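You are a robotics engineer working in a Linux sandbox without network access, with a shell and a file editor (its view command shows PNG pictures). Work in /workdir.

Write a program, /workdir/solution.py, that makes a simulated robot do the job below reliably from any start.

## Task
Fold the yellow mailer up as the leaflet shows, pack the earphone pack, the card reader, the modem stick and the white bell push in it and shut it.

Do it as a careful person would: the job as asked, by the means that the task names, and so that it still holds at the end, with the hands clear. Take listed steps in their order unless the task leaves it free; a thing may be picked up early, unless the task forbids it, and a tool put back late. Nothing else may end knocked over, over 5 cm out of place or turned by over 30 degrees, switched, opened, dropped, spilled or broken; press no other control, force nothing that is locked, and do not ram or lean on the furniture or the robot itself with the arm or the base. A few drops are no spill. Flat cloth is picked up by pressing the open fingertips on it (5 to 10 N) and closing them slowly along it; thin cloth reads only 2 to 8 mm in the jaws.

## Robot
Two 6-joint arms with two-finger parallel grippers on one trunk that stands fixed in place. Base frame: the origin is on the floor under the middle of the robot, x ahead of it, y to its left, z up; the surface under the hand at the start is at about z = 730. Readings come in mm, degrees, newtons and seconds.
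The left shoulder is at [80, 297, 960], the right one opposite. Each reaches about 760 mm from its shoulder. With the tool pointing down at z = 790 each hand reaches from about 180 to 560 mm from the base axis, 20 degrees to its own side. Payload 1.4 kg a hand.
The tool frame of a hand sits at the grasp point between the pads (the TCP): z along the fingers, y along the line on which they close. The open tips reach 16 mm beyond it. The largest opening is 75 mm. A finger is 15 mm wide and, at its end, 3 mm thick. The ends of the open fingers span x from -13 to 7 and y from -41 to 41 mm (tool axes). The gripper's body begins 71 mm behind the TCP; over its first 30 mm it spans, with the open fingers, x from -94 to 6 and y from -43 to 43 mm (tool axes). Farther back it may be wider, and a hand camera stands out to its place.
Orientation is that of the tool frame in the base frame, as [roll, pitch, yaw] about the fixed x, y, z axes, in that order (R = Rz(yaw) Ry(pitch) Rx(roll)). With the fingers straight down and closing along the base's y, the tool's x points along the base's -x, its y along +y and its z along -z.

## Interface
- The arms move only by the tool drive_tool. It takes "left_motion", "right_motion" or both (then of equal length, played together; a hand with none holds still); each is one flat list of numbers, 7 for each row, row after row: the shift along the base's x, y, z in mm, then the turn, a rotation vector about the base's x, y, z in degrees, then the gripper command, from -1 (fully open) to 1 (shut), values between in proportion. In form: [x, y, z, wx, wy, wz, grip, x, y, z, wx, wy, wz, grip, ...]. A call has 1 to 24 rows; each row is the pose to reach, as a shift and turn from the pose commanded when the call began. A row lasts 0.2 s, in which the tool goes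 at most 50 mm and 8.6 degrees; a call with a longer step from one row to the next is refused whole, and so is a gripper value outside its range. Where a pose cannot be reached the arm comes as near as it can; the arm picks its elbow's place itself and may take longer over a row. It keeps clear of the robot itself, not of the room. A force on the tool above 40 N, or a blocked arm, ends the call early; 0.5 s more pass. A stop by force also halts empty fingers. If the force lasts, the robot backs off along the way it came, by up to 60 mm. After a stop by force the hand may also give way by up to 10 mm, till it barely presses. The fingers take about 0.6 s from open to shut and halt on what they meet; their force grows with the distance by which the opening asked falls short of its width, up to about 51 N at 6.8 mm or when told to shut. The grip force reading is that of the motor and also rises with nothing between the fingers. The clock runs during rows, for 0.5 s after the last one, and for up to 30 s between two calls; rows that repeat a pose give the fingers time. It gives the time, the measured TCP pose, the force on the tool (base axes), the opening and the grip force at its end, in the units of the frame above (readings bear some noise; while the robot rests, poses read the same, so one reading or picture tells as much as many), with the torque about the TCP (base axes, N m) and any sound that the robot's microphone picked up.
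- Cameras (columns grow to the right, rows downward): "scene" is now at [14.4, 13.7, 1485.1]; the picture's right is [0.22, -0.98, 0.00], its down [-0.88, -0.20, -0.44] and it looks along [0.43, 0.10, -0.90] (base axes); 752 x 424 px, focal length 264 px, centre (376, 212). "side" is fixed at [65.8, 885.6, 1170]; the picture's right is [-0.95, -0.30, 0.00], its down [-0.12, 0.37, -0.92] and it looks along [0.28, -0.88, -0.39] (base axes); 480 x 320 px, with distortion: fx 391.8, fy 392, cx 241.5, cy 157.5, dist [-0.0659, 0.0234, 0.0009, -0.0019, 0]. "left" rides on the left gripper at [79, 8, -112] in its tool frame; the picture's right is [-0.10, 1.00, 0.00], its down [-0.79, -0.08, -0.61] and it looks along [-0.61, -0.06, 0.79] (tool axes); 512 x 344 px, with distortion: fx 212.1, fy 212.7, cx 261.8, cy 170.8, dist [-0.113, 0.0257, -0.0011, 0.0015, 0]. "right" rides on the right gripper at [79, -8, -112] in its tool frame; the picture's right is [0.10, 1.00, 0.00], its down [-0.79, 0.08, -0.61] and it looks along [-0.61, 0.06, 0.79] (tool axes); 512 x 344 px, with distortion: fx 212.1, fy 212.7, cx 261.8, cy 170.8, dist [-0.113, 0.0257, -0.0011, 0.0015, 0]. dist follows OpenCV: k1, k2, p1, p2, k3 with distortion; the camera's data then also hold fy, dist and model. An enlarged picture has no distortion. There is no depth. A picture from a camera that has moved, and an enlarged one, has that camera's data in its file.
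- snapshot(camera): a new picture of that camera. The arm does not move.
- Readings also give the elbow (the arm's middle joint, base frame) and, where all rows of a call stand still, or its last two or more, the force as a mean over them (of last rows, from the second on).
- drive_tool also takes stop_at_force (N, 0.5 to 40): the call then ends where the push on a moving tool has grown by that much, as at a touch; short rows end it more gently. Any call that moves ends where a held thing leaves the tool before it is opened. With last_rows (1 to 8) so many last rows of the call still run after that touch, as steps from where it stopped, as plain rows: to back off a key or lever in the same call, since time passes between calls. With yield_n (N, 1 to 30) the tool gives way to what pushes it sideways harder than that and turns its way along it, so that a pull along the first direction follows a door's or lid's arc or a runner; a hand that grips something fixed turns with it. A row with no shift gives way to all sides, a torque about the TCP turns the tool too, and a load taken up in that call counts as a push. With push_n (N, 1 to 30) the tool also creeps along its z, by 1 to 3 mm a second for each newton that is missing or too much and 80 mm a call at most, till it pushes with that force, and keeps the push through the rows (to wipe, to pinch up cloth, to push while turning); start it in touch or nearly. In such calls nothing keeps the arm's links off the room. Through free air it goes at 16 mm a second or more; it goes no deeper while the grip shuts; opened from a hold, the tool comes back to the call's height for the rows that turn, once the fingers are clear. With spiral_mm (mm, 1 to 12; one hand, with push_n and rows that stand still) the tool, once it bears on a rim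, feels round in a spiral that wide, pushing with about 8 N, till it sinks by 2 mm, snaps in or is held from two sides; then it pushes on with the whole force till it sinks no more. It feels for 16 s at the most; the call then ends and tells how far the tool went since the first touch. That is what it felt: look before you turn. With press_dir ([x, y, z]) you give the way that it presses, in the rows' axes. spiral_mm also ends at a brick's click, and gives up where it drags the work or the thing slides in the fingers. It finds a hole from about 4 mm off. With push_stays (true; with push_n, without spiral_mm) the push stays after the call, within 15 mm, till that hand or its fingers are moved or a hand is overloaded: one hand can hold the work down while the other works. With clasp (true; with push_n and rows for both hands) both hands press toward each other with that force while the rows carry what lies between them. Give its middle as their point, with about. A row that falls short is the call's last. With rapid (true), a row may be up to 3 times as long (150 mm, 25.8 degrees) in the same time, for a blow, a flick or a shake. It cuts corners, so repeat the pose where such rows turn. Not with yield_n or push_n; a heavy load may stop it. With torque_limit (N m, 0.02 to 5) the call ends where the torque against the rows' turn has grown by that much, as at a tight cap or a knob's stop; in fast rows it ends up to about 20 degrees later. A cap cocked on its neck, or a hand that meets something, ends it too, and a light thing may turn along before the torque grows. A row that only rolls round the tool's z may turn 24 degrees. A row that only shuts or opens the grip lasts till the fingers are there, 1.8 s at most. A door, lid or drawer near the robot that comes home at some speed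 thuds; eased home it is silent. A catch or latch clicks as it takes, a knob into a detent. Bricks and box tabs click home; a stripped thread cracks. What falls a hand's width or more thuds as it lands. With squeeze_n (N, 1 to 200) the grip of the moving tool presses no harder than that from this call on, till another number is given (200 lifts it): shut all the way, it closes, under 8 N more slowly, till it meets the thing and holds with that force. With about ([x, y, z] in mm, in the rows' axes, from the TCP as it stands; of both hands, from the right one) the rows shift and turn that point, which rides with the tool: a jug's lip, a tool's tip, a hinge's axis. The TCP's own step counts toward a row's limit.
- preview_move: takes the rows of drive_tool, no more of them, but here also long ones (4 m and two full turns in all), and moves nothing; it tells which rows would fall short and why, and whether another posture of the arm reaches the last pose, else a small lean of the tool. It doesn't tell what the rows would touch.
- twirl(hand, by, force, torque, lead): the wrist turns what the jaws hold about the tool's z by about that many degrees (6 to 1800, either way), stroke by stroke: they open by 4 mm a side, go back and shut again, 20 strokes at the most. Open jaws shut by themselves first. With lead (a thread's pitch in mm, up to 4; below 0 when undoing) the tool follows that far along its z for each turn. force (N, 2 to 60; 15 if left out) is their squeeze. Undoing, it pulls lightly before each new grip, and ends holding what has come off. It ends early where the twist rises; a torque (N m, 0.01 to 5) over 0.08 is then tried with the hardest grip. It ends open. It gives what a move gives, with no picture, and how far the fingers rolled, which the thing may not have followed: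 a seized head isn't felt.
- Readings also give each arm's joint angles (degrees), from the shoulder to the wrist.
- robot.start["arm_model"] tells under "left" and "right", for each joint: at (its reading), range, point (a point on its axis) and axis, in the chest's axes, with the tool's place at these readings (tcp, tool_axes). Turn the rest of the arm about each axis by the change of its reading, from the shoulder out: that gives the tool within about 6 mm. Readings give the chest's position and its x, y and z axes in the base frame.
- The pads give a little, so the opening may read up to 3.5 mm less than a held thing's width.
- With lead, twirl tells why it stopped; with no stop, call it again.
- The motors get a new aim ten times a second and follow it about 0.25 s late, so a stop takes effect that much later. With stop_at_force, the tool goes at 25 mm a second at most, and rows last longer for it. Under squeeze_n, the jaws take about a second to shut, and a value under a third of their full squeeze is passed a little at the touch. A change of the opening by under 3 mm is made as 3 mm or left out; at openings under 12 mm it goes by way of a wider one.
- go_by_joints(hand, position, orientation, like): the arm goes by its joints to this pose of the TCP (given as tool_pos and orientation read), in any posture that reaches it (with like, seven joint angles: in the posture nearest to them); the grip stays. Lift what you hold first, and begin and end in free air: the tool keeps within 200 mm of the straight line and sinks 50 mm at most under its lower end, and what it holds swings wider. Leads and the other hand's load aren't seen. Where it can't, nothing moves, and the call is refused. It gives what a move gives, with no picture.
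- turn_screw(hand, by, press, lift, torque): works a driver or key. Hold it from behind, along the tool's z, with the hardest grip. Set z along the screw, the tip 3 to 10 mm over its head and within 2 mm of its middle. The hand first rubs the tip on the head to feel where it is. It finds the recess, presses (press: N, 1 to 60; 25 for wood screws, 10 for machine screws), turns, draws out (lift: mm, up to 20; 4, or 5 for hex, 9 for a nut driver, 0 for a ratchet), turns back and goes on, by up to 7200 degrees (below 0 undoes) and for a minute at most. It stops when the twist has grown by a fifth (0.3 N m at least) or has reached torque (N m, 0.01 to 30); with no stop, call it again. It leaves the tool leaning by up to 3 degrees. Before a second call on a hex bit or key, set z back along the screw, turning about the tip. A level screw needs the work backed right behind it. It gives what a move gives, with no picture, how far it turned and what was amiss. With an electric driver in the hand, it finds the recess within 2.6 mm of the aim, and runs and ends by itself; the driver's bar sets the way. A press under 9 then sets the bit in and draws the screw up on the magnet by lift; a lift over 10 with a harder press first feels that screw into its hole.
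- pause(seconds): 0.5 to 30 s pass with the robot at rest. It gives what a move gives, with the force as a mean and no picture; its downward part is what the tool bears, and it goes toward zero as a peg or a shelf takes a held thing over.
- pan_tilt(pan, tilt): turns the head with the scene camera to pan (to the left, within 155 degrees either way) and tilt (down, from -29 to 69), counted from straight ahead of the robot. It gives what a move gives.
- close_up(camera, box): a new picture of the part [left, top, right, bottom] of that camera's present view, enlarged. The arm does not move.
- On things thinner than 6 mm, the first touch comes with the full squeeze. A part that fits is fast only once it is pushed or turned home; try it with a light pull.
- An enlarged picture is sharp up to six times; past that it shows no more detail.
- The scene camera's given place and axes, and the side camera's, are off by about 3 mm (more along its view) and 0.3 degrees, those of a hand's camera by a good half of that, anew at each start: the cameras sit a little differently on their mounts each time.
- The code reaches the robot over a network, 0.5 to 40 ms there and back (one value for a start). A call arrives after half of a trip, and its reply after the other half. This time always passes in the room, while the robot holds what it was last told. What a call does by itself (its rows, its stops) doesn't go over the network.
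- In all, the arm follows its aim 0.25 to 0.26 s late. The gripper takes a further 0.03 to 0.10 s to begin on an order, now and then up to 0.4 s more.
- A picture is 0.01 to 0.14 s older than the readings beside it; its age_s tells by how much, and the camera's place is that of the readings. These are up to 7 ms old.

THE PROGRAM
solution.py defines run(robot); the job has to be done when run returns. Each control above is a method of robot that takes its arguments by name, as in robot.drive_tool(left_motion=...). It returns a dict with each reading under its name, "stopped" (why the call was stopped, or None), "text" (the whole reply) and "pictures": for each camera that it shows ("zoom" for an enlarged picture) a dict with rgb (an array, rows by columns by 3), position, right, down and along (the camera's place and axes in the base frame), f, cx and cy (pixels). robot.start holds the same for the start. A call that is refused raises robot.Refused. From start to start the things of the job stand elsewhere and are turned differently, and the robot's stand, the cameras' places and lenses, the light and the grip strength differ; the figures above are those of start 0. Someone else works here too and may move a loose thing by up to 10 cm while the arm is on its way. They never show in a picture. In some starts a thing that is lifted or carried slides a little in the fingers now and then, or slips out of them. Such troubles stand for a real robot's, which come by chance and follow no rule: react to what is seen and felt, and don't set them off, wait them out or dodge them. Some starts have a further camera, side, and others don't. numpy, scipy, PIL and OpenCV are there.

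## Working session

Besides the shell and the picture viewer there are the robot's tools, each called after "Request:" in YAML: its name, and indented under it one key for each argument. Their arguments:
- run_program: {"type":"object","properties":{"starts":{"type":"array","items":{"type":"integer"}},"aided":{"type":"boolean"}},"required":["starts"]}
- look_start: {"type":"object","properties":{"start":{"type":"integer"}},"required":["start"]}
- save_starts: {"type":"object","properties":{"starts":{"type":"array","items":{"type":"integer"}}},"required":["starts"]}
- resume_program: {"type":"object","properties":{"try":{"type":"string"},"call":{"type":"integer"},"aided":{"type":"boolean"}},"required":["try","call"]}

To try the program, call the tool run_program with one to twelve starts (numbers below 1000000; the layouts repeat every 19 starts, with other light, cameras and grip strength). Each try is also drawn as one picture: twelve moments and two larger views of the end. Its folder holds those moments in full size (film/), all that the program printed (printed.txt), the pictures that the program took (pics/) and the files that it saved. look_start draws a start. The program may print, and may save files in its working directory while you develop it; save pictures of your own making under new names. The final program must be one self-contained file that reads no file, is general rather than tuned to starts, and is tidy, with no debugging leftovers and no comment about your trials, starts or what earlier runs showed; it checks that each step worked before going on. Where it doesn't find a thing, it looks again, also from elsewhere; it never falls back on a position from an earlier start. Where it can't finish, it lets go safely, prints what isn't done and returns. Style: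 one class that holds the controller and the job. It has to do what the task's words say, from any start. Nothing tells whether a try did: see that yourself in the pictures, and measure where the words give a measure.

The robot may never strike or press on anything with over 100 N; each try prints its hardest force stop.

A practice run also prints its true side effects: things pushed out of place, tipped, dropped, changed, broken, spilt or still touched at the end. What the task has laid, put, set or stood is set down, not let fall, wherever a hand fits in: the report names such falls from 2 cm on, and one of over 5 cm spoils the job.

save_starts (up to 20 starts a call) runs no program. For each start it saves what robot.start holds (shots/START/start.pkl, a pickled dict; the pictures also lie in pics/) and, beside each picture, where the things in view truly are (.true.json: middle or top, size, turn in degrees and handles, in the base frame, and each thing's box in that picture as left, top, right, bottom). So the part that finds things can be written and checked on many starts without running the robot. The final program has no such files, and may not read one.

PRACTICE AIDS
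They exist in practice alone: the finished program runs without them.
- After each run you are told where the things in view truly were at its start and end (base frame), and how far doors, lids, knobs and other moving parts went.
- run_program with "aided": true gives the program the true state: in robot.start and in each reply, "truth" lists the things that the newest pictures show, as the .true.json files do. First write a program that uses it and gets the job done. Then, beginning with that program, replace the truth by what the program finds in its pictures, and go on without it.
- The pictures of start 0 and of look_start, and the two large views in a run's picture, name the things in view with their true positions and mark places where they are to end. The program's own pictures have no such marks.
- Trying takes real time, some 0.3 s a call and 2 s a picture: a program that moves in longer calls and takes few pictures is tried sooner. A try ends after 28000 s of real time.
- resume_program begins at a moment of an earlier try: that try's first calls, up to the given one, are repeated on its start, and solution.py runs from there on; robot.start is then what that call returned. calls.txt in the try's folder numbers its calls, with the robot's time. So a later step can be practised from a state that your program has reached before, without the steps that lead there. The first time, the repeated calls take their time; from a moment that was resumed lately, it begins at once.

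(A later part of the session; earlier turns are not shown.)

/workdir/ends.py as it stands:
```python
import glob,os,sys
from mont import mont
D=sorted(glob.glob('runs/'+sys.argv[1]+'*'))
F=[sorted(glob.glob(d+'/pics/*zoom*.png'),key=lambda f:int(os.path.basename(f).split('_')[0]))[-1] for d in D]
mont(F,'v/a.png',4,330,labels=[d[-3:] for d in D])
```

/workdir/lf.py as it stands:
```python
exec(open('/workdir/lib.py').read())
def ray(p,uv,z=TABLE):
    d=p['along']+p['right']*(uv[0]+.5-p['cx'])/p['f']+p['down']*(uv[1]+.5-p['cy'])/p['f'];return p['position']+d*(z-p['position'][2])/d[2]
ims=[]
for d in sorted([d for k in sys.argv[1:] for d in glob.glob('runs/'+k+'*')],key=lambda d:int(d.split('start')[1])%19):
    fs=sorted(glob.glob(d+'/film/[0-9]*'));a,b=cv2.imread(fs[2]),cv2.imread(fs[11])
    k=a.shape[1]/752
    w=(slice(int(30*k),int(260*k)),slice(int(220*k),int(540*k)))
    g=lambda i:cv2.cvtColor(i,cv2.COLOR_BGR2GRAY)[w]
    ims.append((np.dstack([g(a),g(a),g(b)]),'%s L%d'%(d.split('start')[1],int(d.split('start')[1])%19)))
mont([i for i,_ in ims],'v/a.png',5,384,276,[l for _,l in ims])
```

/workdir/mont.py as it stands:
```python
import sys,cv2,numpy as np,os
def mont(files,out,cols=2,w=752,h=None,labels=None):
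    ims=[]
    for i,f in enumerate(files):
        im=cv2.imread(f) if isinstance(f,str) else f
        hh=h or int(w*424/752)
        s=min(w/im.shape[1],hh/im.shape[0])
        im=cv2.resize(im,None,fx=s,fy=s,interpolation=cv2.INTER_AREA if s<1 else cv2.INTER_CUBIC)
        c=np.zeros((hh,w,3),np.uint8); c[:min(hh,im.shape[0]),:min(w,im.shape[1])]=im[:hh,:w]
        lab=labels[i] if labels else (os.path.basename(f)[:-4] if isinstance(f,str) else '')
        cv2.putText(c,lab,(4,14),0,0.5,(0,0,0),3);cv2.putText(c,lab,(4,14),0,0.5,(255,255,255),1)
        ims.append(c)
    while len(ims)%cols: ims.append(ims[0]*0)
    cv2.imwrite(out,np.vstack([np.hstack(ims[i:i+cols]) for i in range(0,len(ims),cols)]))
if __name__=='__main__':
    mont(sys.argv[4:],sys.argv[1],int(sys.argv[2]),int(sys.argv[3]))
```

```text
truly, parts that move: yellow mailer right front ear turns from 90 (shut) to 0 (open) degrees: -0 at the start, -6.5 to 160.2 on the way, 89.5 at the end; yellow mailer left inner wall turns from 90 (shut) to 0 (open) degrees: 0 at the start, 0 to 110.6 on the way, 90.8 at the end; yellow mailer left wall top turns from 90 (shut) to 0 (open) degrees: 0 at the start, -0.2 to 89.8 on the way, 88.6 at the end; yellow mailer front wall turns from 90 (shut) to 0 (open) degrees: 0 at the start, 0 to 138 on the way, 89.2 at the end; yellow mailer left outer wall turns from 90 (shut) to 0 (open) degrees: 0 at the start, -0.1 to 90.6 on the way, 89.6 at the end; yellow mailer left front ear turns from 90 (shut) to 0 (open) degrees: -0 at the start, -6.5 to 159.5 on the way, 89.5 at the end; yellow mailer right outer wall turns from 90 (shut) to 0 (open) degrees: 0 at the start, 0 to 90.5 on the way, 89.6 at the end; yellow mailer right wall top turns from 90 (shut) to 0 (open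) degrees: 0 at the start, -0.2 to 89.1 on the way, 87.9 at the end
The mailer is folded, packed and shut.

start 317: the program ran to its end; ended at 769 s after 541 calls; force stops 0; side effects: none; picture: runs/100_start317/film.png
truly, at the start (base frame, mm): yellow mailer middle [453.0, -25.0, 731.0], turned -63.0 degrees; earphone pack middle [639.0, -379.0, 738.0], turned -67.0 degrees; yellow mailer inside top [457.0, -23.0, 733.0], turned -63.0 degrees; card reader middle [541.0, -305.0, 738.0], turned 97.0 degrees; modem stick middle [498.0, 336.0, 738.0], turned 15.0 degrees; white bell push middle [698.0, 233.0, 739.0], turned 11.0 degrees; yellow mailer right front ear middle [426.0, -175.0, 731.0], turned to -0.0 degrees (shut 90.0, open 0.0); yellow mailer front wall middle [370.0, -66.0, 731.0], turned to 0.0 degrees (shut 90.0, open 0.0); yellow mailer right outer wall middle [511.0, -141.0, 731.0], turned to 0.0 degrees (shut 90.0, open 0.0); yellow mailer right wall top middle [527.0, -172.0, 731.0], turned to 0.0 degrees (shut 90.0, open 0.0); yellow mailer right inner wall middle [542.0, -203.0, 731.0], turned to 0.0 degrees (shut 90.0, open 0.0); yellow mailer left front ear middle [316.0, 44.0, 731.0], turned to -0.0 degrees (shut 90.0, open 0.0); yellow mailer right back ear middle [590.0, -93.0, 731.0], turned to 0.0 degrees (shut 90.0, open 0.0); yellow mailer back wall middle [537.0, 17.0, 731.0], turned to -0.0 degrees (shut 90.0, open 0.0); yellow mailer left outer wall middle [395.0, 92.0, 731.0], turned to 0.0 degrees (shut 90.0, open 0.0); yellow mailer left wall top middle [379.0, 123.0, 731.0], turned to 0.0 degrees (shut 90.0, open 0.0)
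truly, at the end (base frame, mm): yellow mailer middle [401.0, 5.0, 731.0], turned -87.0 degrees; earphone pack middle [401.0, -32.0, 741.0], turned 87.0 degrees; yellow mailer inside top [405.0, 5.0, 733.0], turned -87.0 degrees; card reader middle [395.0, 40.0, 741.0], turned 92.0 degrees; modem stick middle [439.0, 51.0, 741.0], turned -85.0 degrees; white bell push middle [444.0, -34.0, 742.0], turned -82.0 degrees; yellow mailer left wall top middle [396.0, 100.0, 795.0], turned to 88.6 degrees (shut 90.0, open 0.0); yellow mailer left front ear middle [362.0, 98.0, 762.0], turned to 89.5 degrees (shut 90.0, open 0.0); yellow mailer left outer wall middle [396.0, 103.0, 763.0], turned to 89.6 degrees (shut 90.0, open 0.0); yellow mailer right wall top middle [406.0, -90.0, 795.0], turned to 88.2 degrees (shut 90.0, open 0.0); yellow mailer right front ear middle [371.0, -92.0, 762.0], turned to 89.5 degrees (shut 90.0, open 0.0); yellow mailer left inner wall middle [396.0, 96.0, 764.0], turned to 90.7 degrees (shut 90.0, open 0.0); yellow mailer left lid wing middle [397.0, 90.0, 769.0], turned to 94.0 degrees (shut 90.0, open 0.0); yellow mailer right outer wall middle [406.0, -94.0, 763.0], turned to 89.6 degrees (shut 90.0, open 0.0); yellow mailer left back ear middle [429.0, 102.0, 761.0], turned to 89.6 degrees (shut 90.0, open 0.0); yellow mailer right inner wall middle [406.0, -86.0, 764.0], turned to 91.1 degrees (shut 90.0, open 0.0)
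truly, parts that move: yellow mailer right front ear turns from 90 (shut) to 0 (open) degrees: -0 at the start, -5.6 to 163.3 on the way, 89.5 at the end; yellow mailer front wall turns from 90 (shut) to 0 (open) degrees: 0 at the start, 0 to 137.5 on the way, 89.2 at the end; yellow mailer right outer wall turns from 90 (shut) to 0 (open) degrees: 0 at the start, 0 to 90.6 on the way, 89.6 at the end; yellow mailer right wall top turns from 90 (shut) to 0 (open) degrees: 0 at the start, -0.2 to 89.5 on the way, 88.2 at the end; yellow mailer right inner wall turns from 90 (shut) to 0 (open) degrees: 0 at the start, 0 to 100.6 on the way, 91.1 at the end; yellow mailer left front ear turns from 90 (shut) to 0 (open) degrees: -0 at the start, -5.6 to 159.1 on the way, 89.5 at the end; yellow mailer right back ear turns from 90 (shut) to 0 (open) degrees: 0 at the start, -1.3 to 160.7 on the way, 89.5 at the end; yellow mailer back wall turns from 90 (shut) to 0 (open) degrees: -0 at the start, -0 to 91.2 on the way, 91.2 at the end
starting the walls: the edge slipped off the finger
starting the walls: the edge slipped off the finger
packing the earphone pack: the earphone pack is not under the hand
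The mailer is folded, packed and shut.

start 318: the program ran to its end; ended at 782 s after 534 calls; force stops 0; side effects: none; picture: runs/100_start318/film.png
truly, at the start (base frame, mm): yellow mailer middle [384.0, -153.0, 731.0], turned -124.0 degrees; earphone pack middle [453.0, -464.0, 738.0], turned -166.0 degrees; yellow mailer inside top [388.0, -155.0, 733.0], turned -124.0 degrees; card reader middle [362.0, -412.0, 738.0], turned -163.0 degrees; modem stick middle [512.0, 214.0, 738.0], turned 164.0 degrees; white bell push middle [391.0, 333.0, 739.0], turned -91.0 degrees; yellow mailer right back ear middle [391.0, -306.0, 731.0], turned to 0.0 degrees (shut 90.0, open 0.0); yellow mailer right wall top middle [291.0, -289.0, 731.0], turned to 0.0 degrees (shut 90.0, open 0.0); yellow mailer right outer wall middle [311.0, -260.0, 731.0], turned to 0.0 degrees (shut 90.0, open 0.0); yellow mailer right inner wall middle [272.0, -317.0, 731.0], turned to 0.0 degrees (shut 90.0, open 0.0); yellow mailer right lid wing middle [475.0, -349.0, 731.0], turned to 0.0 degrees (shut 90.0, open 0.0); yellow mailer right front ear middle [240.0, -202.0, 731.0], turned to -0.0 degrees (shut 90.0, open 0.0); yellow mailer back wall middle [461.0, -205.0, 731.0], turned to -0.0 degrees (shut 90.0, open 0.0); yellow mailer lid middle [537.0, -257.0, 731.0], turned to -0.0 degrees (shut 90.0, open 0.0); yellow mailer front wall middle [308.0, -100.0, 731.0], turned to 0.0 degrees (shut 90.0, open 0.0); yellow mailer tuck flap middle [609.0, -306.0, 731.0], turned to -0.0 degrees (shut 90.0, open 0.0)
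truly, at the end (base frame, mm): yellow mailer middle [410.0, -1.0, 731.0], turned -92.0 degrees; earphone pack middle [403.0, -36.0, 741.0], turned -92.0 degrees; yellow mailer inside top [414.0, -1.0, 733.0], turned -92.0 degrees; card reader middle [404.0, 40.0, 741.0], turned 86.0 degrees; modem stick middle [448.0, 46.0, 741.0], turned 92.0 degrees; white bell push middle [449.0, -48.0, 742.0], turned -93.0 degrees; yellow mailer left wall top middle [412.0, 94.0, 795.0], turned to 88.6 degrees (shut 90.0, open 0.0); yellow mailer left front ear middle [378.0, 95.0, 762.0], turned to 89.5 degrees (shut 90.0, open 0.0); yellow mailer right wall top middle [407.0, -96.0, 795.0], turned to 88.2 degrees (shut 90.0, open 0.0); yellow mailer right front ear middle [372.0, -95.0, 762.0], turned to 89.5 degrees (shut 90.0, open 0.0); yellow mailer left outer wall middle [412.0, 98.0, 763.0], turned to 89.6 degrees (shut 90.0, open 0.0); yellow mailer right outer wall middle [407.0, -99.0, 763.0], turned to 89.6 degrees (shut 90.0, open 0.0); yellow mailer left inner wall middle [412.0, 90.0, 764.0], turned to 90.8 degrees (shut 90.0, open 0.0); yellow mailer right inner wall middle [407.0, -92.0, 764.0], turned to 91.2 degrees (shut 90.0, open 0.0); yellow mailer left lid wing middle [412.0, 84.0, 769.0], turned to 95.8 degrees (shut 90.0, open 0.0); yellow mailer right lid wing middle [407.0, -86.0, 769.0], turned to 95.8 degrees (shut 90.0, open 0.0)
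truly, parts that move: yellow mailer right back ear turns from 90 (shut) to 0 (open) degrees: 0 at the start, -3.1 to 160.2 on the way, 89.5 at the end; yellow mailer right wall top turns from 90 (shut) to 0 (open) degrees: 0 at the start, -0.2 to 89.7 on the way, 88.2 at the end; yellow mailer right outer wall turns from 90 (shut) to 0 (open) degrees: 0 at the start, 0 to 90.6 on the way, 89.6 at the end; yellow mailer right inner wall turns from 90 (shut) to 0 (open) degrees: 0 at the start, 0 to 111.1 on the way, 91.2 at the end; yellow mailer right lid wing turns from 90 (shut) to 0 (open) degrees: 0 at the start, 0 to 164.1 on the way, 95.8 at the end; yellow mailer right front ear turns from 90 (shut) to 0 (open) degrees: -0 at the start, -7.7 to 160.4 on the way, 89.5 at the end; yellow mailer back wall turns from 90 (shut) to 0 (open) degrees: -0 at the start, -0 to 91.2 on the way, 91.2 at the end; yellow mailer lid turns from 90 (shut) to 0 (open) degrees: -0 at the start, -4.6 to 91 on the way, 91 at the end
The mailer is folded, packed and shut.

start 319: the program ran to its end; ended at 745 s after 534 calls; force stops 1, the hardest at 40 N; side effects: none; picture: runs/100_start319/film.png
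truly, at the start (base frame, mm): yellow mailer middle [385.0, -77.0, 731.0], turned -83.0 degrees; earphone pack middle [651.0, -327.0, 738.0], turned 88.0 degrees; yellow mailer inside top [389.0, -77.0, 733.0], turned -83.0 degrees; card reader middle [579.0, -275.0, 738.0], turned 69.0 degrees; modem stick middle [676.0, 110.0, 738.0], turned 34.0 degrees; white bell push middle [494.0, 168.0, 739.0], turned 43.0 degrees; yellow mailer right inner wall middle [408.0, -275.0, 731.0], turned to 0.0 degrees (shut 90.0, open 0.0); yellow mailer right front ear middle [308.0, -209.0, 731.0], turned to -0.0 degrees (shut 90.0, open 0.0); yellow mailer right wall top middle [404.0, -241.0, 731.0], turned to 0.0 degrees (shut 90.0, open 0.0); yellow mailer right outer wall middle [400.0, -206.0, 731.0], turned to 0.0 degrees (shut 90.0, open 0.0); yellow mailer left inner wall middle [362.0, 121.0, 731.0], turned to 0.0 degrees (shut 90.0, open 0.0)
truly, at the end (base frame, mm): yellow mailer middle [419.0, 2.0, 731.0], turned -91.0 degrees; earphone pack middle [413.0, -28.0, 741.0], turned -88.0 degrees; yellow mailer inside top [423.0, 2.0, 733.0], turned -91.0 degrees; card reader middle [412.0, 38.0, 741.0], turned 88.0 degrees; modem stick middle [456.0, 43.0, 741.0], turned -91.0 degrees; white bell push middle [459.0, -43.0, 742.0], turned -88.0 degrees; yellow mailer right wall top middle [418.0, -93.0, 795.0], turned to 89.7 degrees (shut 90.0, open 0.0); yellow mailer right front ear middle [384.0, -93.0, 762.0], turned to 89.5 degrees (shut 90.0, open 0.0); yellow mailer left wall top middle [420.0, 97.0, 795.0], turned to 88.3 degrees (shut 90.0, open 0.0); yellow mailer left front ear middle [385.0, 97.0, 762.0], turned to 89.5 degrees (shut 90.0, open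 0.0); yellow mailer right outer wall middle [418.0, -97.0, 763.0], turned to 89.6 degrees (shut 90.0, open 0.0); yellow mailer left outer wall middle [420.0, 100.0, 763.0], turned to 89.6 degrees (shut 90.0, open 0.0); yellow mailer right inner wall middle [418.0, -90.0, 764.0], turned to 89.6 degrees (shut 90.0, open 0.0); yellow mailer left inner wall middle [420.0, 93.0, 764.0], turned to 91.1 degrees (shut 90.0, open 0.0); yellow mailer right lid wing middle [418.0, -81.0, 769.0], turned to 99.2 degrees (shut 90.0, open 0.0); yellow mailer left lid wing middle [420.0, 86.0, 769.0], turned to 96.2 degrees (shut 90.0, open 0.0)
truly, parts that move: yellow mailer right inner wall turns from 90 (shut) to 0 (open) degrees: 0 at the start, 0 to 102.4 on the way, 89.6 at the end; yellow mailer right front ear turns from 90 (shut) to 0 (open) degrees: -0 at the start, -6.4 to 161.8 on the way, 89.5 at the end; yellow mailer right wall top turns from 90 (shut) to 0 (open) degrees: 0 at the start, -0.2 to 90.6 on the way, 89.7 at the end; yellow mailer right outer wall turns from 90 (shut) to 0 (open) degrees: 0 at the start, -0.2 to 90.6 on the way, 89.6 at the end; yellow mailer left inner wall turns from 90 (shut) to 0 (open) degrees: 0 at the start, 0 to 111.5 on the way, 91.1 at the end; yellow mailer right back ear turns from 90 (shut) to 0 (open) degrees: 0 at the start, -0.4 to 160.9 on the way, 89.5 at the end; yellow mailer front wall turns from 90 (shut) to 0 (open) degrees: 0 at the start, 0 to 137.9 on the way, 89.2 at the end; yellow mailer left wall top turns from 90 (shut) to 0 (open) degrees: 0 at the start, -0.2 to 89.5 on the way, 88.3 at the end
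packing the earphone pack: stopped in row 3 (right hand): the force on the tool passed its limit at 40 N (the readings are from after the stop); the commanded pose is now the measured one
The mailer is folded, packed and shut.

start 320: the program ran to its end; ended at 696 s after 491 calls; force stops 0; side effects: none; picture: runs/100_start320/film.png
truly, at the start (base frame, mm): yellow mailer middle [379.0, 16.0, 731.0], turned -122.0 degrees; earphone pack middle [562.0, -299.0, 738.0], turned -24.0 degrees; yellow mailer inside top [382.0, 14.0, 733.0], turned -122.0 degrees; card reader middle [449.0, -277.0, 738.0], turned -105.0 degrees; modem stick middle [435.0, 344.0, 738.0], turned -156.0 degrees; white bell push middle [458.0, 445.0, 739.0], turned 154.0 degrees; yellow mailer right back ear middle [392.0, -136.0, 731.0], turned to 0.0 degrees (shut 90.0, open 0.0); yellow mailer right outer wall middle [310.0, -94.0, 731.0], turned to 0.0 degrees (shut 90.0, open 0.0); yellow mailer right wall top middle [292.0, -124.0, 731.0], turned to 0.0 degrees (shut 90.0, open 0.0); yellow mailer right inner wall middle [274.0, -153.0, 731.0], turned to 0.0 degrees (shut 90.0, open 0.0); yellow mailer right lid wing middle [478.0, -175.0, 731.0], turned to 0.0 degrees (shut 90.0, open 0.0); yellow mailer back wall middle [458.0, -33.0, 731.0], turned to -0.0 degrees (shut 90.0, open 0.0); yellow mailer left front ear middle [365.0, 169.0, 731.0], turned to -0.0 degrees (shut 90.0, open 0.0); yellow mailer front wall middle [300.0, 65.0, 731.0], turned to 0.0 degrees (shut 90.0, open 0.0); yellow mailer right front ear middle [236.0, -39.0, 731.0], turned to -0.0 degrees (shut 90.0, open 0.0); yellow mailer lid middle [536.0, -81.0, 731.0], turned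 to -0.0 degrees (shut 90.0, open 0.0)
truly, at the end (base frame, mm): yellow mailer middle [411.0, 5.0, 731.0], turned -90.0 degrees; earphone pack middle [404.0, -36.0, 741.0], turned 89.0 degrees; yellow mailer inside top [415.0, 5.0, 733.0], turned -90.0 degrees; card reader middle [404.0, 40.0, 741.0], turned -90.0 degrees; modem stick middle [447.0, 52.0, 741.0], turned 94.0 degrees; white bell push middle [450.0, -41.0, 742.0], turned 90.0 degrees; yellow mailer left wall top middle [412.0, 101.0, 795.0], turned to 88.3 degrees (shut 90.0, open 0.0); yellow mailer left front ear middle [377.0, 101.0, 762.0], turned to 89.5 degrees (shut 90.0, open 0.0); yellow mailer left outer wall middle [412.0, 104.0, 763.0], turned to 89.6 degrees (shut 90.0, open 0.0); yellow mailer right wall top middle [410.0, -90.0, 795.0], turned to 89.2 degrees (shut 90.0, open 0.0); yellow mailer right front ear middle [376.0, -89.0, 762.0], turned to 89.5 degrees (shut 90.0, open 0.0); yellow mailer left inner wall middle [412.0, 97.0, 764.0], turned to 91.0 degrees (shut 90.0, open 0.0); yellow mailer right outer wall middle [410.0, -93.0, 763.0], turned to 89.6 degrees (shut 90.0, open 0.0); yellow mailer left lid wing middle [412.0, 89.0, 769.0], turned to 97.8 degrees (shut 90.0, open 0.0); yellow mailer right inner wall middle [410.0, -86.0, 764.0], turned to 90.2 degrees (shut 90.0, open 0.0); yellow mailer left back ear middle [445.0, 100.0, 761.0], turned to 89.6 degrees (shut 90.0, open 0.0)
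truly, parts that move: yellow mailer right back ear turns from 90 (shut) to 0 (open) degrees: 0 at the start, -3.6 to 159.1 on the way, 89.5 at the end; yellow mailer right outer wall turns from 90 (shut) to 0 (open) degrees: 0 at the start, -0.2 to 90.5 on the way, 89.6 at the end; yellow mailer right wall top turns from 90 (shut) to 0 (open) degrees: 0 at the start, -0.2 to 89.3 on the way, 89.2 at the end; yellow mailer right inner wall turns from 90 (shut) to 0 (open) degrees: 0 at the start, 0 to 103.1 on the way, 90.2 at the end; yellow mailer right lid wing turns from 90 (shut) to 0 (open) degrees: 0 at the start, 0 to 161.4 on the way, 95.2 at the end; yellow mailer back wall turns from 90 (shut) to 0 (open) degrees: -0 at the start, -0 to 91.2 on the way, 91.2 at the end; yellow mailer left front ear turns from 90 (shut) to 0 (open) degrees: -0 at the start, -4.7 to 158.3 on the way, 89.5 at the end; yellow mailer front wall turns from 90 (shut) to 0 (open) degrees: 0 at the start, 0 to 137 on the way, 89.2 at the end
packing the modem stick: the fingers closed beside the modem stick
The mailer is folded, packed and shut.

start 321: the program ran to its end; ended at 798 s after 566 calls; force stops 0; side effects: none; picture: runs/100_start321/film.png
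truly, at the start (base frame, mm): yellow mailer middle [308.0, -35.0, 731.0], turned -90.0 degrees; earphone pack middle [434.0, -368.0, 738.0], turned 27.0 degrees; yellow mailer inside top [312.0, -35.0, 733.0], turned -90.0 degrees; card reader middle [516.0, -239.0, 738.0], turned 56.0 degrees; modem stick middle [305.0, 356.0, 738.0], turned -66.0 degrees; white bell push middle [408.0, 220.0, 739.0], turned 103.0 degrees; yellow mailer left wall top middle [309.0, 129.0, 731.0], turned to 0.0 degrees (shut 90.0, open 0.0); yellow mailer left outer wall middle [309.0, 95.0, 731.0], turned to 0.0 degrees (shut 90.0, open 0.0); yellow mailer left inner wall middle [309.0, 164.0, 731.0], turned to 0.0 degrees (shut 90.0, open 0.0); yellow mailer left back ear middle [400.0, 86.0, 731.0], turned to 0.0 degrees (shut 90.0, open 0.0); yellow mailer left front ear middle [217.0, 88.0, 731.0], turned to -0.0 degrees (shut 90.0, open 0.0); yellow mailer back wall middle [401.0, -36.0, 731.0], turned to -0.0 degrees (shut 90.0, open 0.0); yellow mailer front wall middle [215.0, -35.0, 731.0], turned to 0.0 degrees (shut 90.0, open 0.0); yellow mailer left lid wing middle [494.0, 74.0, 731.0], turned to 0.0 degrees (shut 90.0, open 0.0); yellow mailer right outer wall middle [307.0, -165.0, 731.0], turned to 0.0 degrees (shut 90.0, open 0.0); yellow mailer right wall top middle [307.0, -200.0, 731.0], turned to 0.0 degrees (shut 90.0, open 0.0)
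truly, at the end (base frame, mm): yellow mailer middle [415.0, -1.0, 731.0], turned -91.0 degrees; earphone pack middle [407.0, -48.0, 741.0], turned 87.0 degrees; yellow mailer inside top [419.0, -1.0, 733.0], turned -91.0 degrees; card reader middle [410.0, 36.0, 741.0], turned 88.0 degrees; modem stick middle [455.0, 40.0, 741.0], turned -91.0 degrees; white bell push middle [455.0, -46.0, 742.0], turned 90.0 degrees; yellow mailer right wall top middle [414.0, -96.0, 795.0], turned to 88.3 degrees (shut 90.0, open 0.0); yellow mailer left wall top middle [416.0, 95.0, 795.0], turned to 89.0 degrees (shut 90.0, open 0.0); yellow mailer left front ear middle [382.0, 95.0, 762.0], turned to 89.5 degrees (shut 90.0, open 0.0); yellow mailer right front ear middle [380.0, -95.0, 762.0], turned to 89.5 degrees (shut 90.0, open 0.0); yellow mailer right outer wall middle [414.0, -99.0, 763.0], turned to 89.6 degrees (shut 90.0, open 0.0); yellow mailer left outer wall middle [416.0, 98.0, 763.0], turned to 89.6 degrees (shut 90.0, open 0.0); yellow mailer right inner wall middle [414.0, -92.0, 764.0], turned to 91.0 degrees (shut 90.0, open 0.0); yellow mailer left inner wall middle [416.0, 91.0, 764.0], turned to 90.3 degrees (shut 90.0, open 0.0); yellow mailer left lid wing middle [417.0, 84.0, 769.0], turned to 95.9 degrees (shut 90.0, open 0.0); yellow mailer right lid wing middle [414.0, -84.0, 769.0], turned to 97.5 degrees (shut 90.0, open 0.0)
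truly, parts that move: yellow mailer left wall top turns from 90 (shut) to 0 (open) degrees: 0 at the start, -0.2 to 90.7 on the way, 89 at the end; yellow mailer left outer wall turns from 90 (shut) to 0 (open) degrees: 0 at the start, 0 to 90.5 on the way, 89.6 at the end; yellow mailer left inner wall turns from 90 (shut) to 0 (open) degrees: 0 at the start, 0 to 110.9 on the way, 90.3 at the end; yellow mailer left back ear turns from 90 (shut) to 0 (open) degrees: 0 at the start, -1.1 to 152.1 on the way, 89.6 at the end; yellow mailer left front ear turns from 90 (shut) to 0 (open) degrees: -0 at the start, -6.7 to 156 on the way, 89.5 at the end; yellow mailer back wall turns from 90 (shut) to 0 (open) degrees: -0 at the start, -0 to 91.2 on the way, 91.1 at the end; yellow mailer front wall turns from 90 (shut) to 0 (open) degrees: 0 at the start, 0 to 138.1 on the way, 89.2 at the end; yellow mailer left lid wing turns from 90 (shut) to 0 (open) degrees: 0 at the start, -2.8 to 162.8 on the way, 95.9 at the end
packing the card reader: the fingers closed beside the card reader
The mailer is folded, packed and shut.

start 322: the program ran to its end; ended at 823 s after 576 calls; force stops 1, the hardest at 40 N; side effects: none; picture: runs/100_start322/film.png
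truly, at the start (base frame, mm): yellow mailer middle [261.0, -26.0, 731.0], turned -103.0 degrees; earphone pack middle [531.0, -455.0, 738.0], turned -124.0 degrees; yellow mailer inside top [265.0, -26.0, 733.0], turned -103.0 degrees; card reader middle [540.0, -300.0, 738.0], turned 71.0 degrees; modem stick middle [444.0, 311.0, 738.0], turned 130.0 degrees; white bell push middle [278.0, 375.0, 739.0], turned -13.0 degrees; yellow mailer right back ear middle [323.0, -165.0, 731.0], turned to 0.0 degrees (shut 90.0, open 0.0); yellow mailer left wall top middle [298.0, 135.0, 731.0], turned to 0.0 degrees (shut 90.0, open 0.0); yellow mailer left inner wall middle [305.0, 169.0, 731.0], turned to 0.0 degrees (shut 90.0, open 0.0); yellow mailer left outer wall middle [290.0, 101.0, 731.0], turned to 0.0 degrees (shut 90.0, open 0.0); yellow mailer right lid wing middle [417.0, -175.0, 731.0], turned to 0.0 degrees (shut 90.0, open 0.0); yellow mailer right wall top middle [224.0, -186.0, 731.0], turned to 0.0 degrees (shut 90.0, open 0.0); yellow mailer right inner wall middle [216.0, -220.0, 731.0], turned to 0.0 degrees (shut 90.0, open 0.0); yellow mailer right outer wall middle [232.0, -152.0, 731.0], turned to 0.0 degrees (shut 90.0, open 0.0); yellow mailer left back ear middle [378.0, 73.0, 731.0], turned to 0.0 degrees (shut 90.0, open 0.0); yellow mailer left front ear middle [199.0, 114.0, 731.0], turned to -0.0 degrees (shut 90.0, open 0.0)
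truly, at the end (base frame, mm): yellow mailer middle [410.0, 5.0, 731.0], turned -89.0 degrees; earphone pack middle [405.0, -30.0, 741.0], turned -88.0 degrees; yellow mailer inside top [414.0, 5.0, 733.0], turned -89.0 degrees; card reader middle [404.0, 37.0, 741.0], turned 91.0 degrees; modem stick middle [448.0, 53.0, 741.0], turned 95.0 degrees; white bell push middle [451.0, -40.0, 742.0], turned -97.0 degrees; yellow mailer left wall top middle [408.0, 100.0, 795.0], turned to 88.5 degrees (shut 90.0, open 0.0); yellow mailer left front ear middle [374.0, 99.0, 762.0], turned to 89.5 degrees (shut 90.0, open 0.0); yellow mailer left outer wall middle [408.0, 103.0, 763.0], turned to 89.6 degrees (shut 90.0, open 0.0); yellow mailer right wall top middle [412.0, -90.0, 795.0], turned to 89.9 degrees (shut 90.0, open 0.0); yellow mailer left inner wall middle [408.0, 96.0, 764.0], turned to 90.9 degrees (shut 90.0, open 0.0); yellow mailer left lid wing middle [409.0, 90.0, 769.0], turned to 95.6 degrees (shut 90.0, open 0.0); yellow mailer right outer wall middle [412.0, -94.0, 763.0], turned to 89.6 degrees (shut 90.0, open 0.0); yellow mailer left back ear middle [442.0, 101.0, 761.0], turned to 89.6 degrees (shut 90.0, open 0.0); yellow mailer right inner wall middle [412.0, -87.0, 764.0], turned to 89.4 degrees (shut 90.0, open 0.0); yellow mailer right lid wing middle [412.0, -80.0, 769.0], turned to 94.1 degrees (shut 90.0, open 0.0)
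truly, parts that move: yellow mailer right back ear turns from 90 (shut) to 0 (open) degrees: 0 at the start, -1.9 to 160.6 on the way, 89.5 at the end; yellow mailer left wall top turns from 90 (shut) to 0 (open) degrees: 0 at the start, -0.2 to 89.8 on the way, 88.5 at the end; yellow mailer left inner wall turns from 90 (shut) to 0 (open) degrees: 0 at the start, 0 to 111.3 on the way, 90.9 at the end; yellow mailer left outer wall turns from 90 (shut) to 0 (open) degrees: 0 at the start, -0.4 to 90.6 on the way, 89.6 at the end; yellow mailer right lid wing turns from 90 (shut) to 0 (open) degrees: 0 at the start, 0 to 159.7 on the way, 94.1 at the end; yellow mailer right wall top turns from 90 (shut) to 0 (open) degrees: 0 at the start, -0.2 to 90 on the way, 89.9 at the end; yellow mailer right inner wall turns from 90 (shut) to 0 (open) degrees: 0 at the start, 0 to 102 on the way, 89.4 at the end; yellow mailer right outer wall turns from 90 (shut) to 0 (open) degrees: 0 at the start, -0.1 to 90.5 on the way, 89.6 at the end
setting the modem stick aside: the fingers closed beside the modem stick
rolling the side walls: stopped in row 1 (left hand): the force on the tool passed its limit at 40 N (the readings are from after the stop); the commanded pose is now the measured one
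The mailer is folded, packed and shut.

start 323: the program ran to its end; ended at 754 s after 507 calls; force stops 0; side effects: none; picture: runs/100_start323/film.png
truly, at the start (base frame, mm): yellow mailer middle [350.0, 102.0, 731.0], turned -114.0 degrees; earphone pack middle [523.0, -226.0, 738.0], turned -79.0 degrees; yellow mailer inside top [354.0, 100.0, 733.0], turned -114.0 degrees; card reader middle [410.0, -378.0, 738.0], turned -115.0 degrees; modem stick middle [354.0, 401.0, 738.0], turned -94.0 degrees; white bell push middle [247.0, 320.0, 739.0], turned 32.0 degrees; yellow mailer left outer wall middle [403.0, 220.0, 731.0], turned to 0.0 degrees (shut 90.0, open 0.0); yellow mailer left wall top middle [418.0, 252.0, 731.0], turned to 0.0 degrees (shut 90.0, open 0.0); yellow mailer left front ear middle [317.0, 251.0, 731.0], turned to -0.0 degrees (shut 90.0, open 0.0); yellow mailer left inner wall middle [432.0, 283.0, 731.0], turned to 0.0 degrees (shut 90.0, open 0.0); yellow mailer left back ear middle [484.0, 176.0, 731.0], turned to 0.0 degrees (shut 90.0, open 0.0); yellow mailer front wall middle [266.0, 139.0, 731.0], turned to 0.0 degrees (shut 90.0, open 0.0); yellow mailer back wall middle [435.0, 64.0, 731.0], turned to -0.0 degrees (shut 90.0, open 0.0); yellow mailer left lid wing middle [565.0, 127.0, 731.0], turned to 0.0 degrees (shut 90.0, open 0.0); yellow mailer lid middle [519.0, 26.0, 731.0], turned to -0.0 degrees (shut 90.0, open 0.0); yellow mailer right outer wall middle [297.0, -17.0, 731.0], turned to 0.0 degrees (shut 90.0, open 0.0)
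truly, at the end (base frame, mm): yellow mailer middle [416.0, -5.0, 731.0], turned -89.0 degrees; earphone pack middle [412.0, -41.0, 741.0], turned -90.0 degrees; yellow mailer inside top [420.0, -5.0, 733.0], turned -89.0 degrees; card reader middle [408.0, 27.0, 741.0], turned -90.0 degrees; modem stick middle [454.0, 41.0, 741.0], turned 97.0 degrees; white bell push middle [450.0, -47.0, 742.0], turned -86.0 degrees; yellow mailer right wall top middle [418.0, -100.0, 794.0], turned to 90.9 degrees (shut 90.0, open 0.0); yellow mailer right front ear middle [383.0, -101.0, 762.0], turned to 89.5 degrees (shut 90.0, open 0.0); yellow mailer left wall top middle [415.0, 90.0, 795.0], turned to 88.1 degrees (shut 90.0, open 0.0); yellow mailer left front ear middle [380.0, 89.0, 762.0], turned to 89.5 degrees (shut 90.0, open 0.0); yellow mailer right outer wall middle [418.0, -104.0, 763.0], turned to 89.6 degrees (shut 90.0, open 0.0); yellow mailer left outer wall middle [415.0, 93.0, 763.0], turned to 89.6 degrees (shut 90.0, open 0.0); yellow mailer right inner wall middle [418.0, -96.0, 763.0], turned to 88.4 degrees (shut 90.0, open 0.0); yellow mailer right lid wing middle [418.0, -92.0, 769.0], turned to 89.1 degrees (shut 90.0, open 0.0); yellow mailer left inner wall middle [415.0, 86.0, 764.0], turned to 91.2 degrees (shut 90.0, open 0.0); yellow mailer left lid wing middle [415.0, 80.0, 769.0], turned to 95.8 degrees (shut 90.0, open 0.0)
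truly, parts that move: yellow mailer left outer wall turns from 90 (shut) to 0 (open) degrees: 0 at the start, -0.1 to 90.6 on the way, 89.6 at the end; yellow mailer left wall top turns from 90 (shut) to 0 (open) degrees: 0 at the start, -0.2 to 89.3 on the way, 88.1 at the end; yellow mailer left front ear turns from 90 (shut) to 0 (open) degrees: -0 at the start, -5.3 to 159.9 on the way, 89.5 at the end; yellow mailer left inner wall turns from 90 (shut) to 0 (open) degrees: 0 at the start, 0 to 110.6 on the way, 91.2 at the end; yellow mailer left back ear turns from 90 (shut) to 0 (open) degrees: 0 at the start, -1 to 150.6 on the way, 89.6 at the end; yellow mailer front wall turns from 90 (shut) to 0 (open) degrees: 0 at the start, 0 to 137.4 on the way, 89.2 at the end; yellow mailer back wall turns from 90 (shut) to 0 (open) degrees: -0 at the start, -0 to 91.2 on the way, 91.2 at the end; yellow mailer left lid wing turns from 90 (shut) to 0 (open) degrees: 0 at the start, -0.2 to 163.9 on the way, 95.8 at the end
The mailer is folded, packed and shut.
```

```bash
cd /workdir; for d in runs/100_*; do echo "# $d"; cut -c1-170 $d/printed.txt; done; python3 ends.py 100; cp v/a.png v/b.png; python3 lf.py 100
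```

```text
# runs/100_start314
The mailer is folded, packed and shut.
# runs/100_start315
starting the walls: stopped in row 5 (left hand): the force on the tool passed its limit at 40 N (the readings are from after the stop); the commanded pose is now the mea
packing the modem stick: the fingers closed beside the modem stick
The mailer is folded, packed and shut.
# runs/100_start316
The mailer is folded, packed and shut.
# runs/100_start317
starting the walls: the edge slipped off the finger
starting the walls: the edge slipped off the finger
packing the earphone pack: the earphone pack is not under the hand
The mailer is folded, packed and shut.
# runs/100_start318
The mailer is folded, packed and shut.
# runs/100_start319
packing the earphone pack: stopped in row 3 (right hand): the force on the tool passed its limit at 40 N (the readings are from after the stop); the commanded pose is now
The mailer is folded, packed and shut.
# runs/100_start320
packing the modem stick: the fingers closed beside the modem stick
The mailer is folded, packed and shut.
# runs/100_start321
packing the card reader: the fingers closed beside the card reader
The mailer is folded, packed and shut.
# runs/100_start322
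setting the modem stick aside: the fingers closed beside the modem stick
rolling the side walls: stopped in row 1 (left hand): the force on the tool passed its limit at 40 N (the readings are from after the stop); the commanded pose is now the
The mailer is folded, packed and shut.
# runs/100_start323
The mailer is folded, packed and shut.
```

View /workdir/v/b.png

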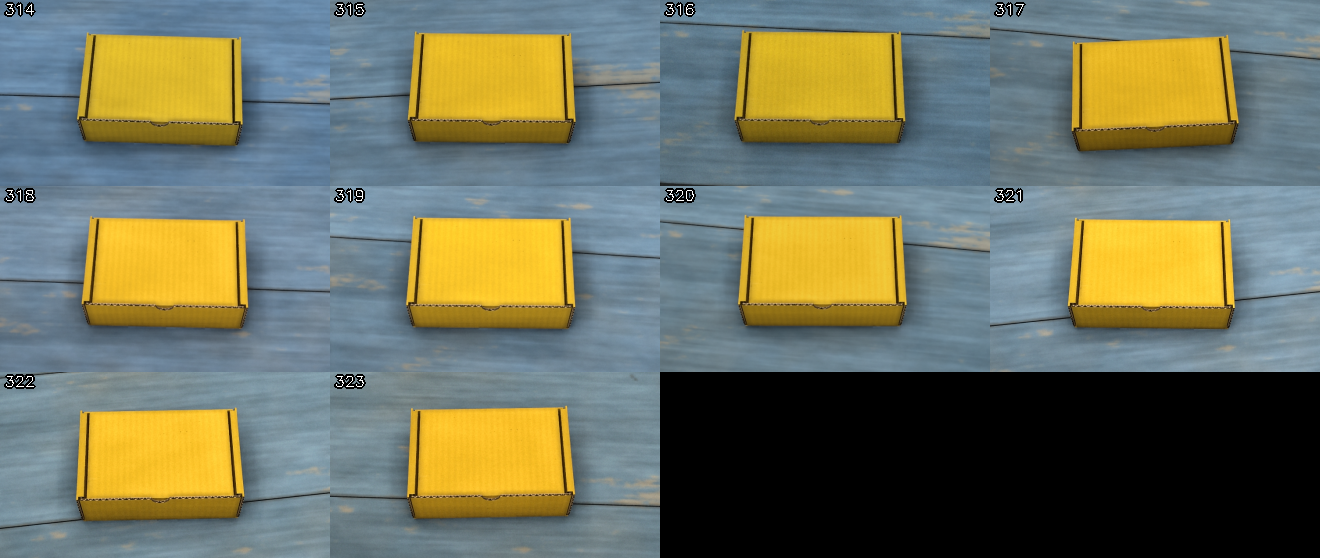

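View /workdir/v/a.png

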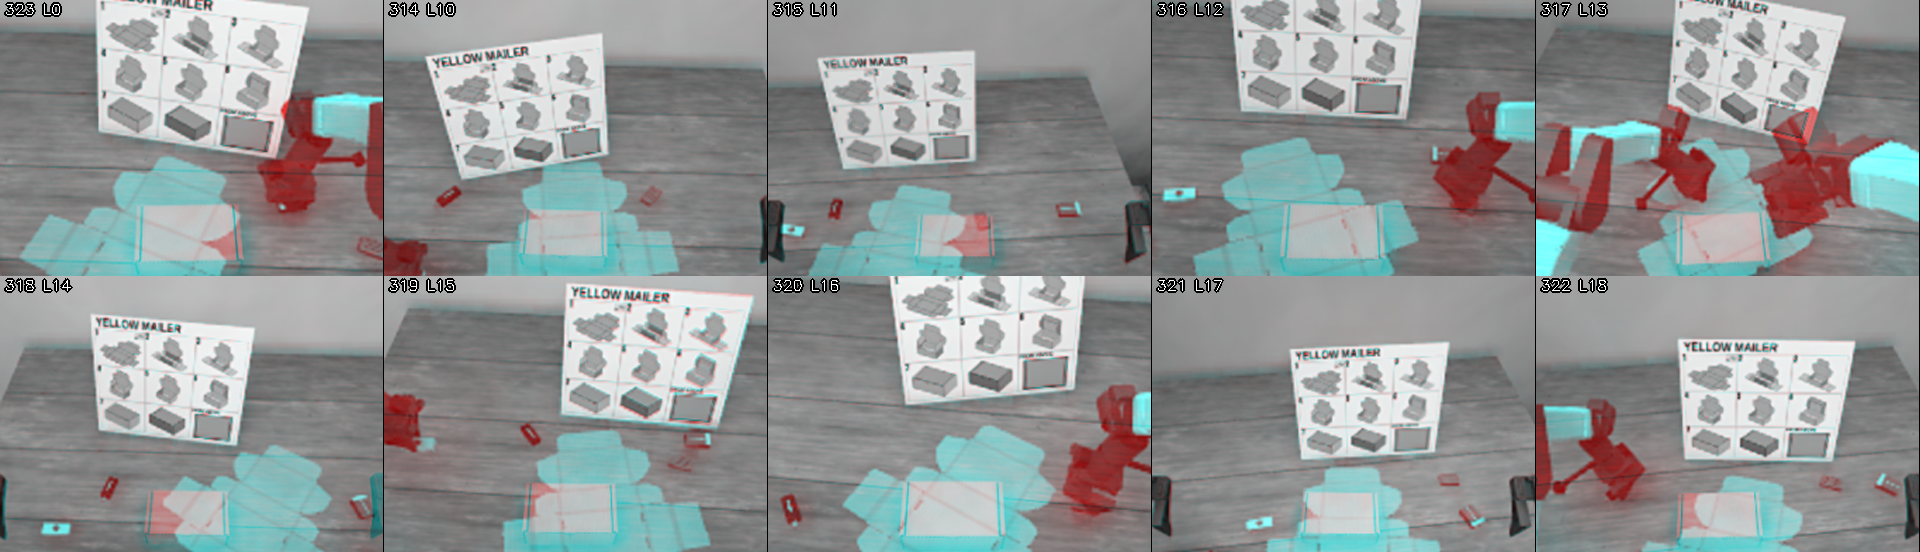

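```bash
cd /workdir && wc -l solution.py && md5sum solution.py && ls -la --time-style=full-iso solution.py src v/a.png v/b.png && cat lf.py && cat ends.py
```

```text
1730 solution.py
45c9ca6805599b268774633f69f68b37  solution.py
-rw-r--r-- 1 agent agent   94731 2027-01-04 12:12:26.732598977 +0000 solution.py
-rw-r--r-- 1 agent agent 1274228 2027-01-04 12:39:25.099659691 +0000 v/a.png
-rw-r--r-- 1 agent agent  762085 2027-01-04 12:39:24.646376081 +0000 v/b.png

src:
total 116
drwxr-xr-x  2 agent agent  4096 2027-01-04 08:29:33.044512770 +0000 .
drwxr-xr-x 10 agent agent  4096 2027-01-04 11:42:00.043533777 +0000 ..
-rw-r--r--  1 agent agent 16236 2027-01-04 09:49:59.507288147 +0000 0_head.py
-rw-r--r--  1 agent agent  9137 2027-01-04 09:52:54.318841361 +0000 1_motion.py
-rw-r--r--  1 agent agent 15135 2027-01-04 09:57:16.618379647 +0000 2_vision.py
-rw-r--r--  1 agent agent  7912 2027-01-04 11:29:09.518389313 +0000 3_hands.py
-rw-r--r--  1 agent agent 11715 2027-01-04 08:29:33.044045161 +0000 4_walls.py
-rw-r--r--  1 agent agent 11693 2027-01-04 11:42:24.559774684 +0000 5_sides.py
-rw-r--r--  1 agent agent 19069 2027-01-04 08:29:33.044318141 +0000 6_pack.py
-rw-r--r--  1 agent agent  4860 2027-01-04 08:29:33.044449940 +0000 7_shut.py
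-rw-r--r--  1 agent agent  1065 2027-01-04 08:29:33.044512770 +0000 8_run.py
exec(open('/workdir/lib.py').read())
def ray(p,uv,z=TABLE):
    d=p['along']+p['right']*(uv[0]+.5-p['cx'])/p['f']+p['down']*(uv[1]+.5-p['cy'])/p['f'];return p['position']+d*(z-p['position'][2])/d[2]
ims=[]
for d in sorted([d for k in sys.argv[1:] for d in glob.glob('runs/'+k+'*')],key=lambda d:int(d.split('start')[1])%19):
    fs=sorted(glob.glob(d+'/film/[0-9]*'));a,b=cv2.imread(fs[2]),cv2.imread(fs[11])
    k=a.shape[1]/752
    w=(slice(int(30*k),int(260*k)),slice(int(220*k),int(540*k)))
    g=lambda i:cv2.cvtColor(i,cv2.COLOR_BGR2GRAY)[w]
    ims.append((np.dstack([g(a),g(a),g(b)]),'%s L%d'%(d.split('start')[1],int(d.split('start')[1])%19)))
mont([i for i,_ in ims],'v/a.png',5,384,276,[l for _,l in ims])
import glob,os,sys
from mont import mont
D=sorted(glob.glob('runs/'+sys.argv[1]+'*'))
F=[sorted(glob.glob(d+'/pics/*zoom*.png'),key=lambda f:int(os.path.basename(f).split('_')[0]))[-1] for d in D]
mont(F,'v/a.png',4,330,labels=[d[-3:] for d in D])
```

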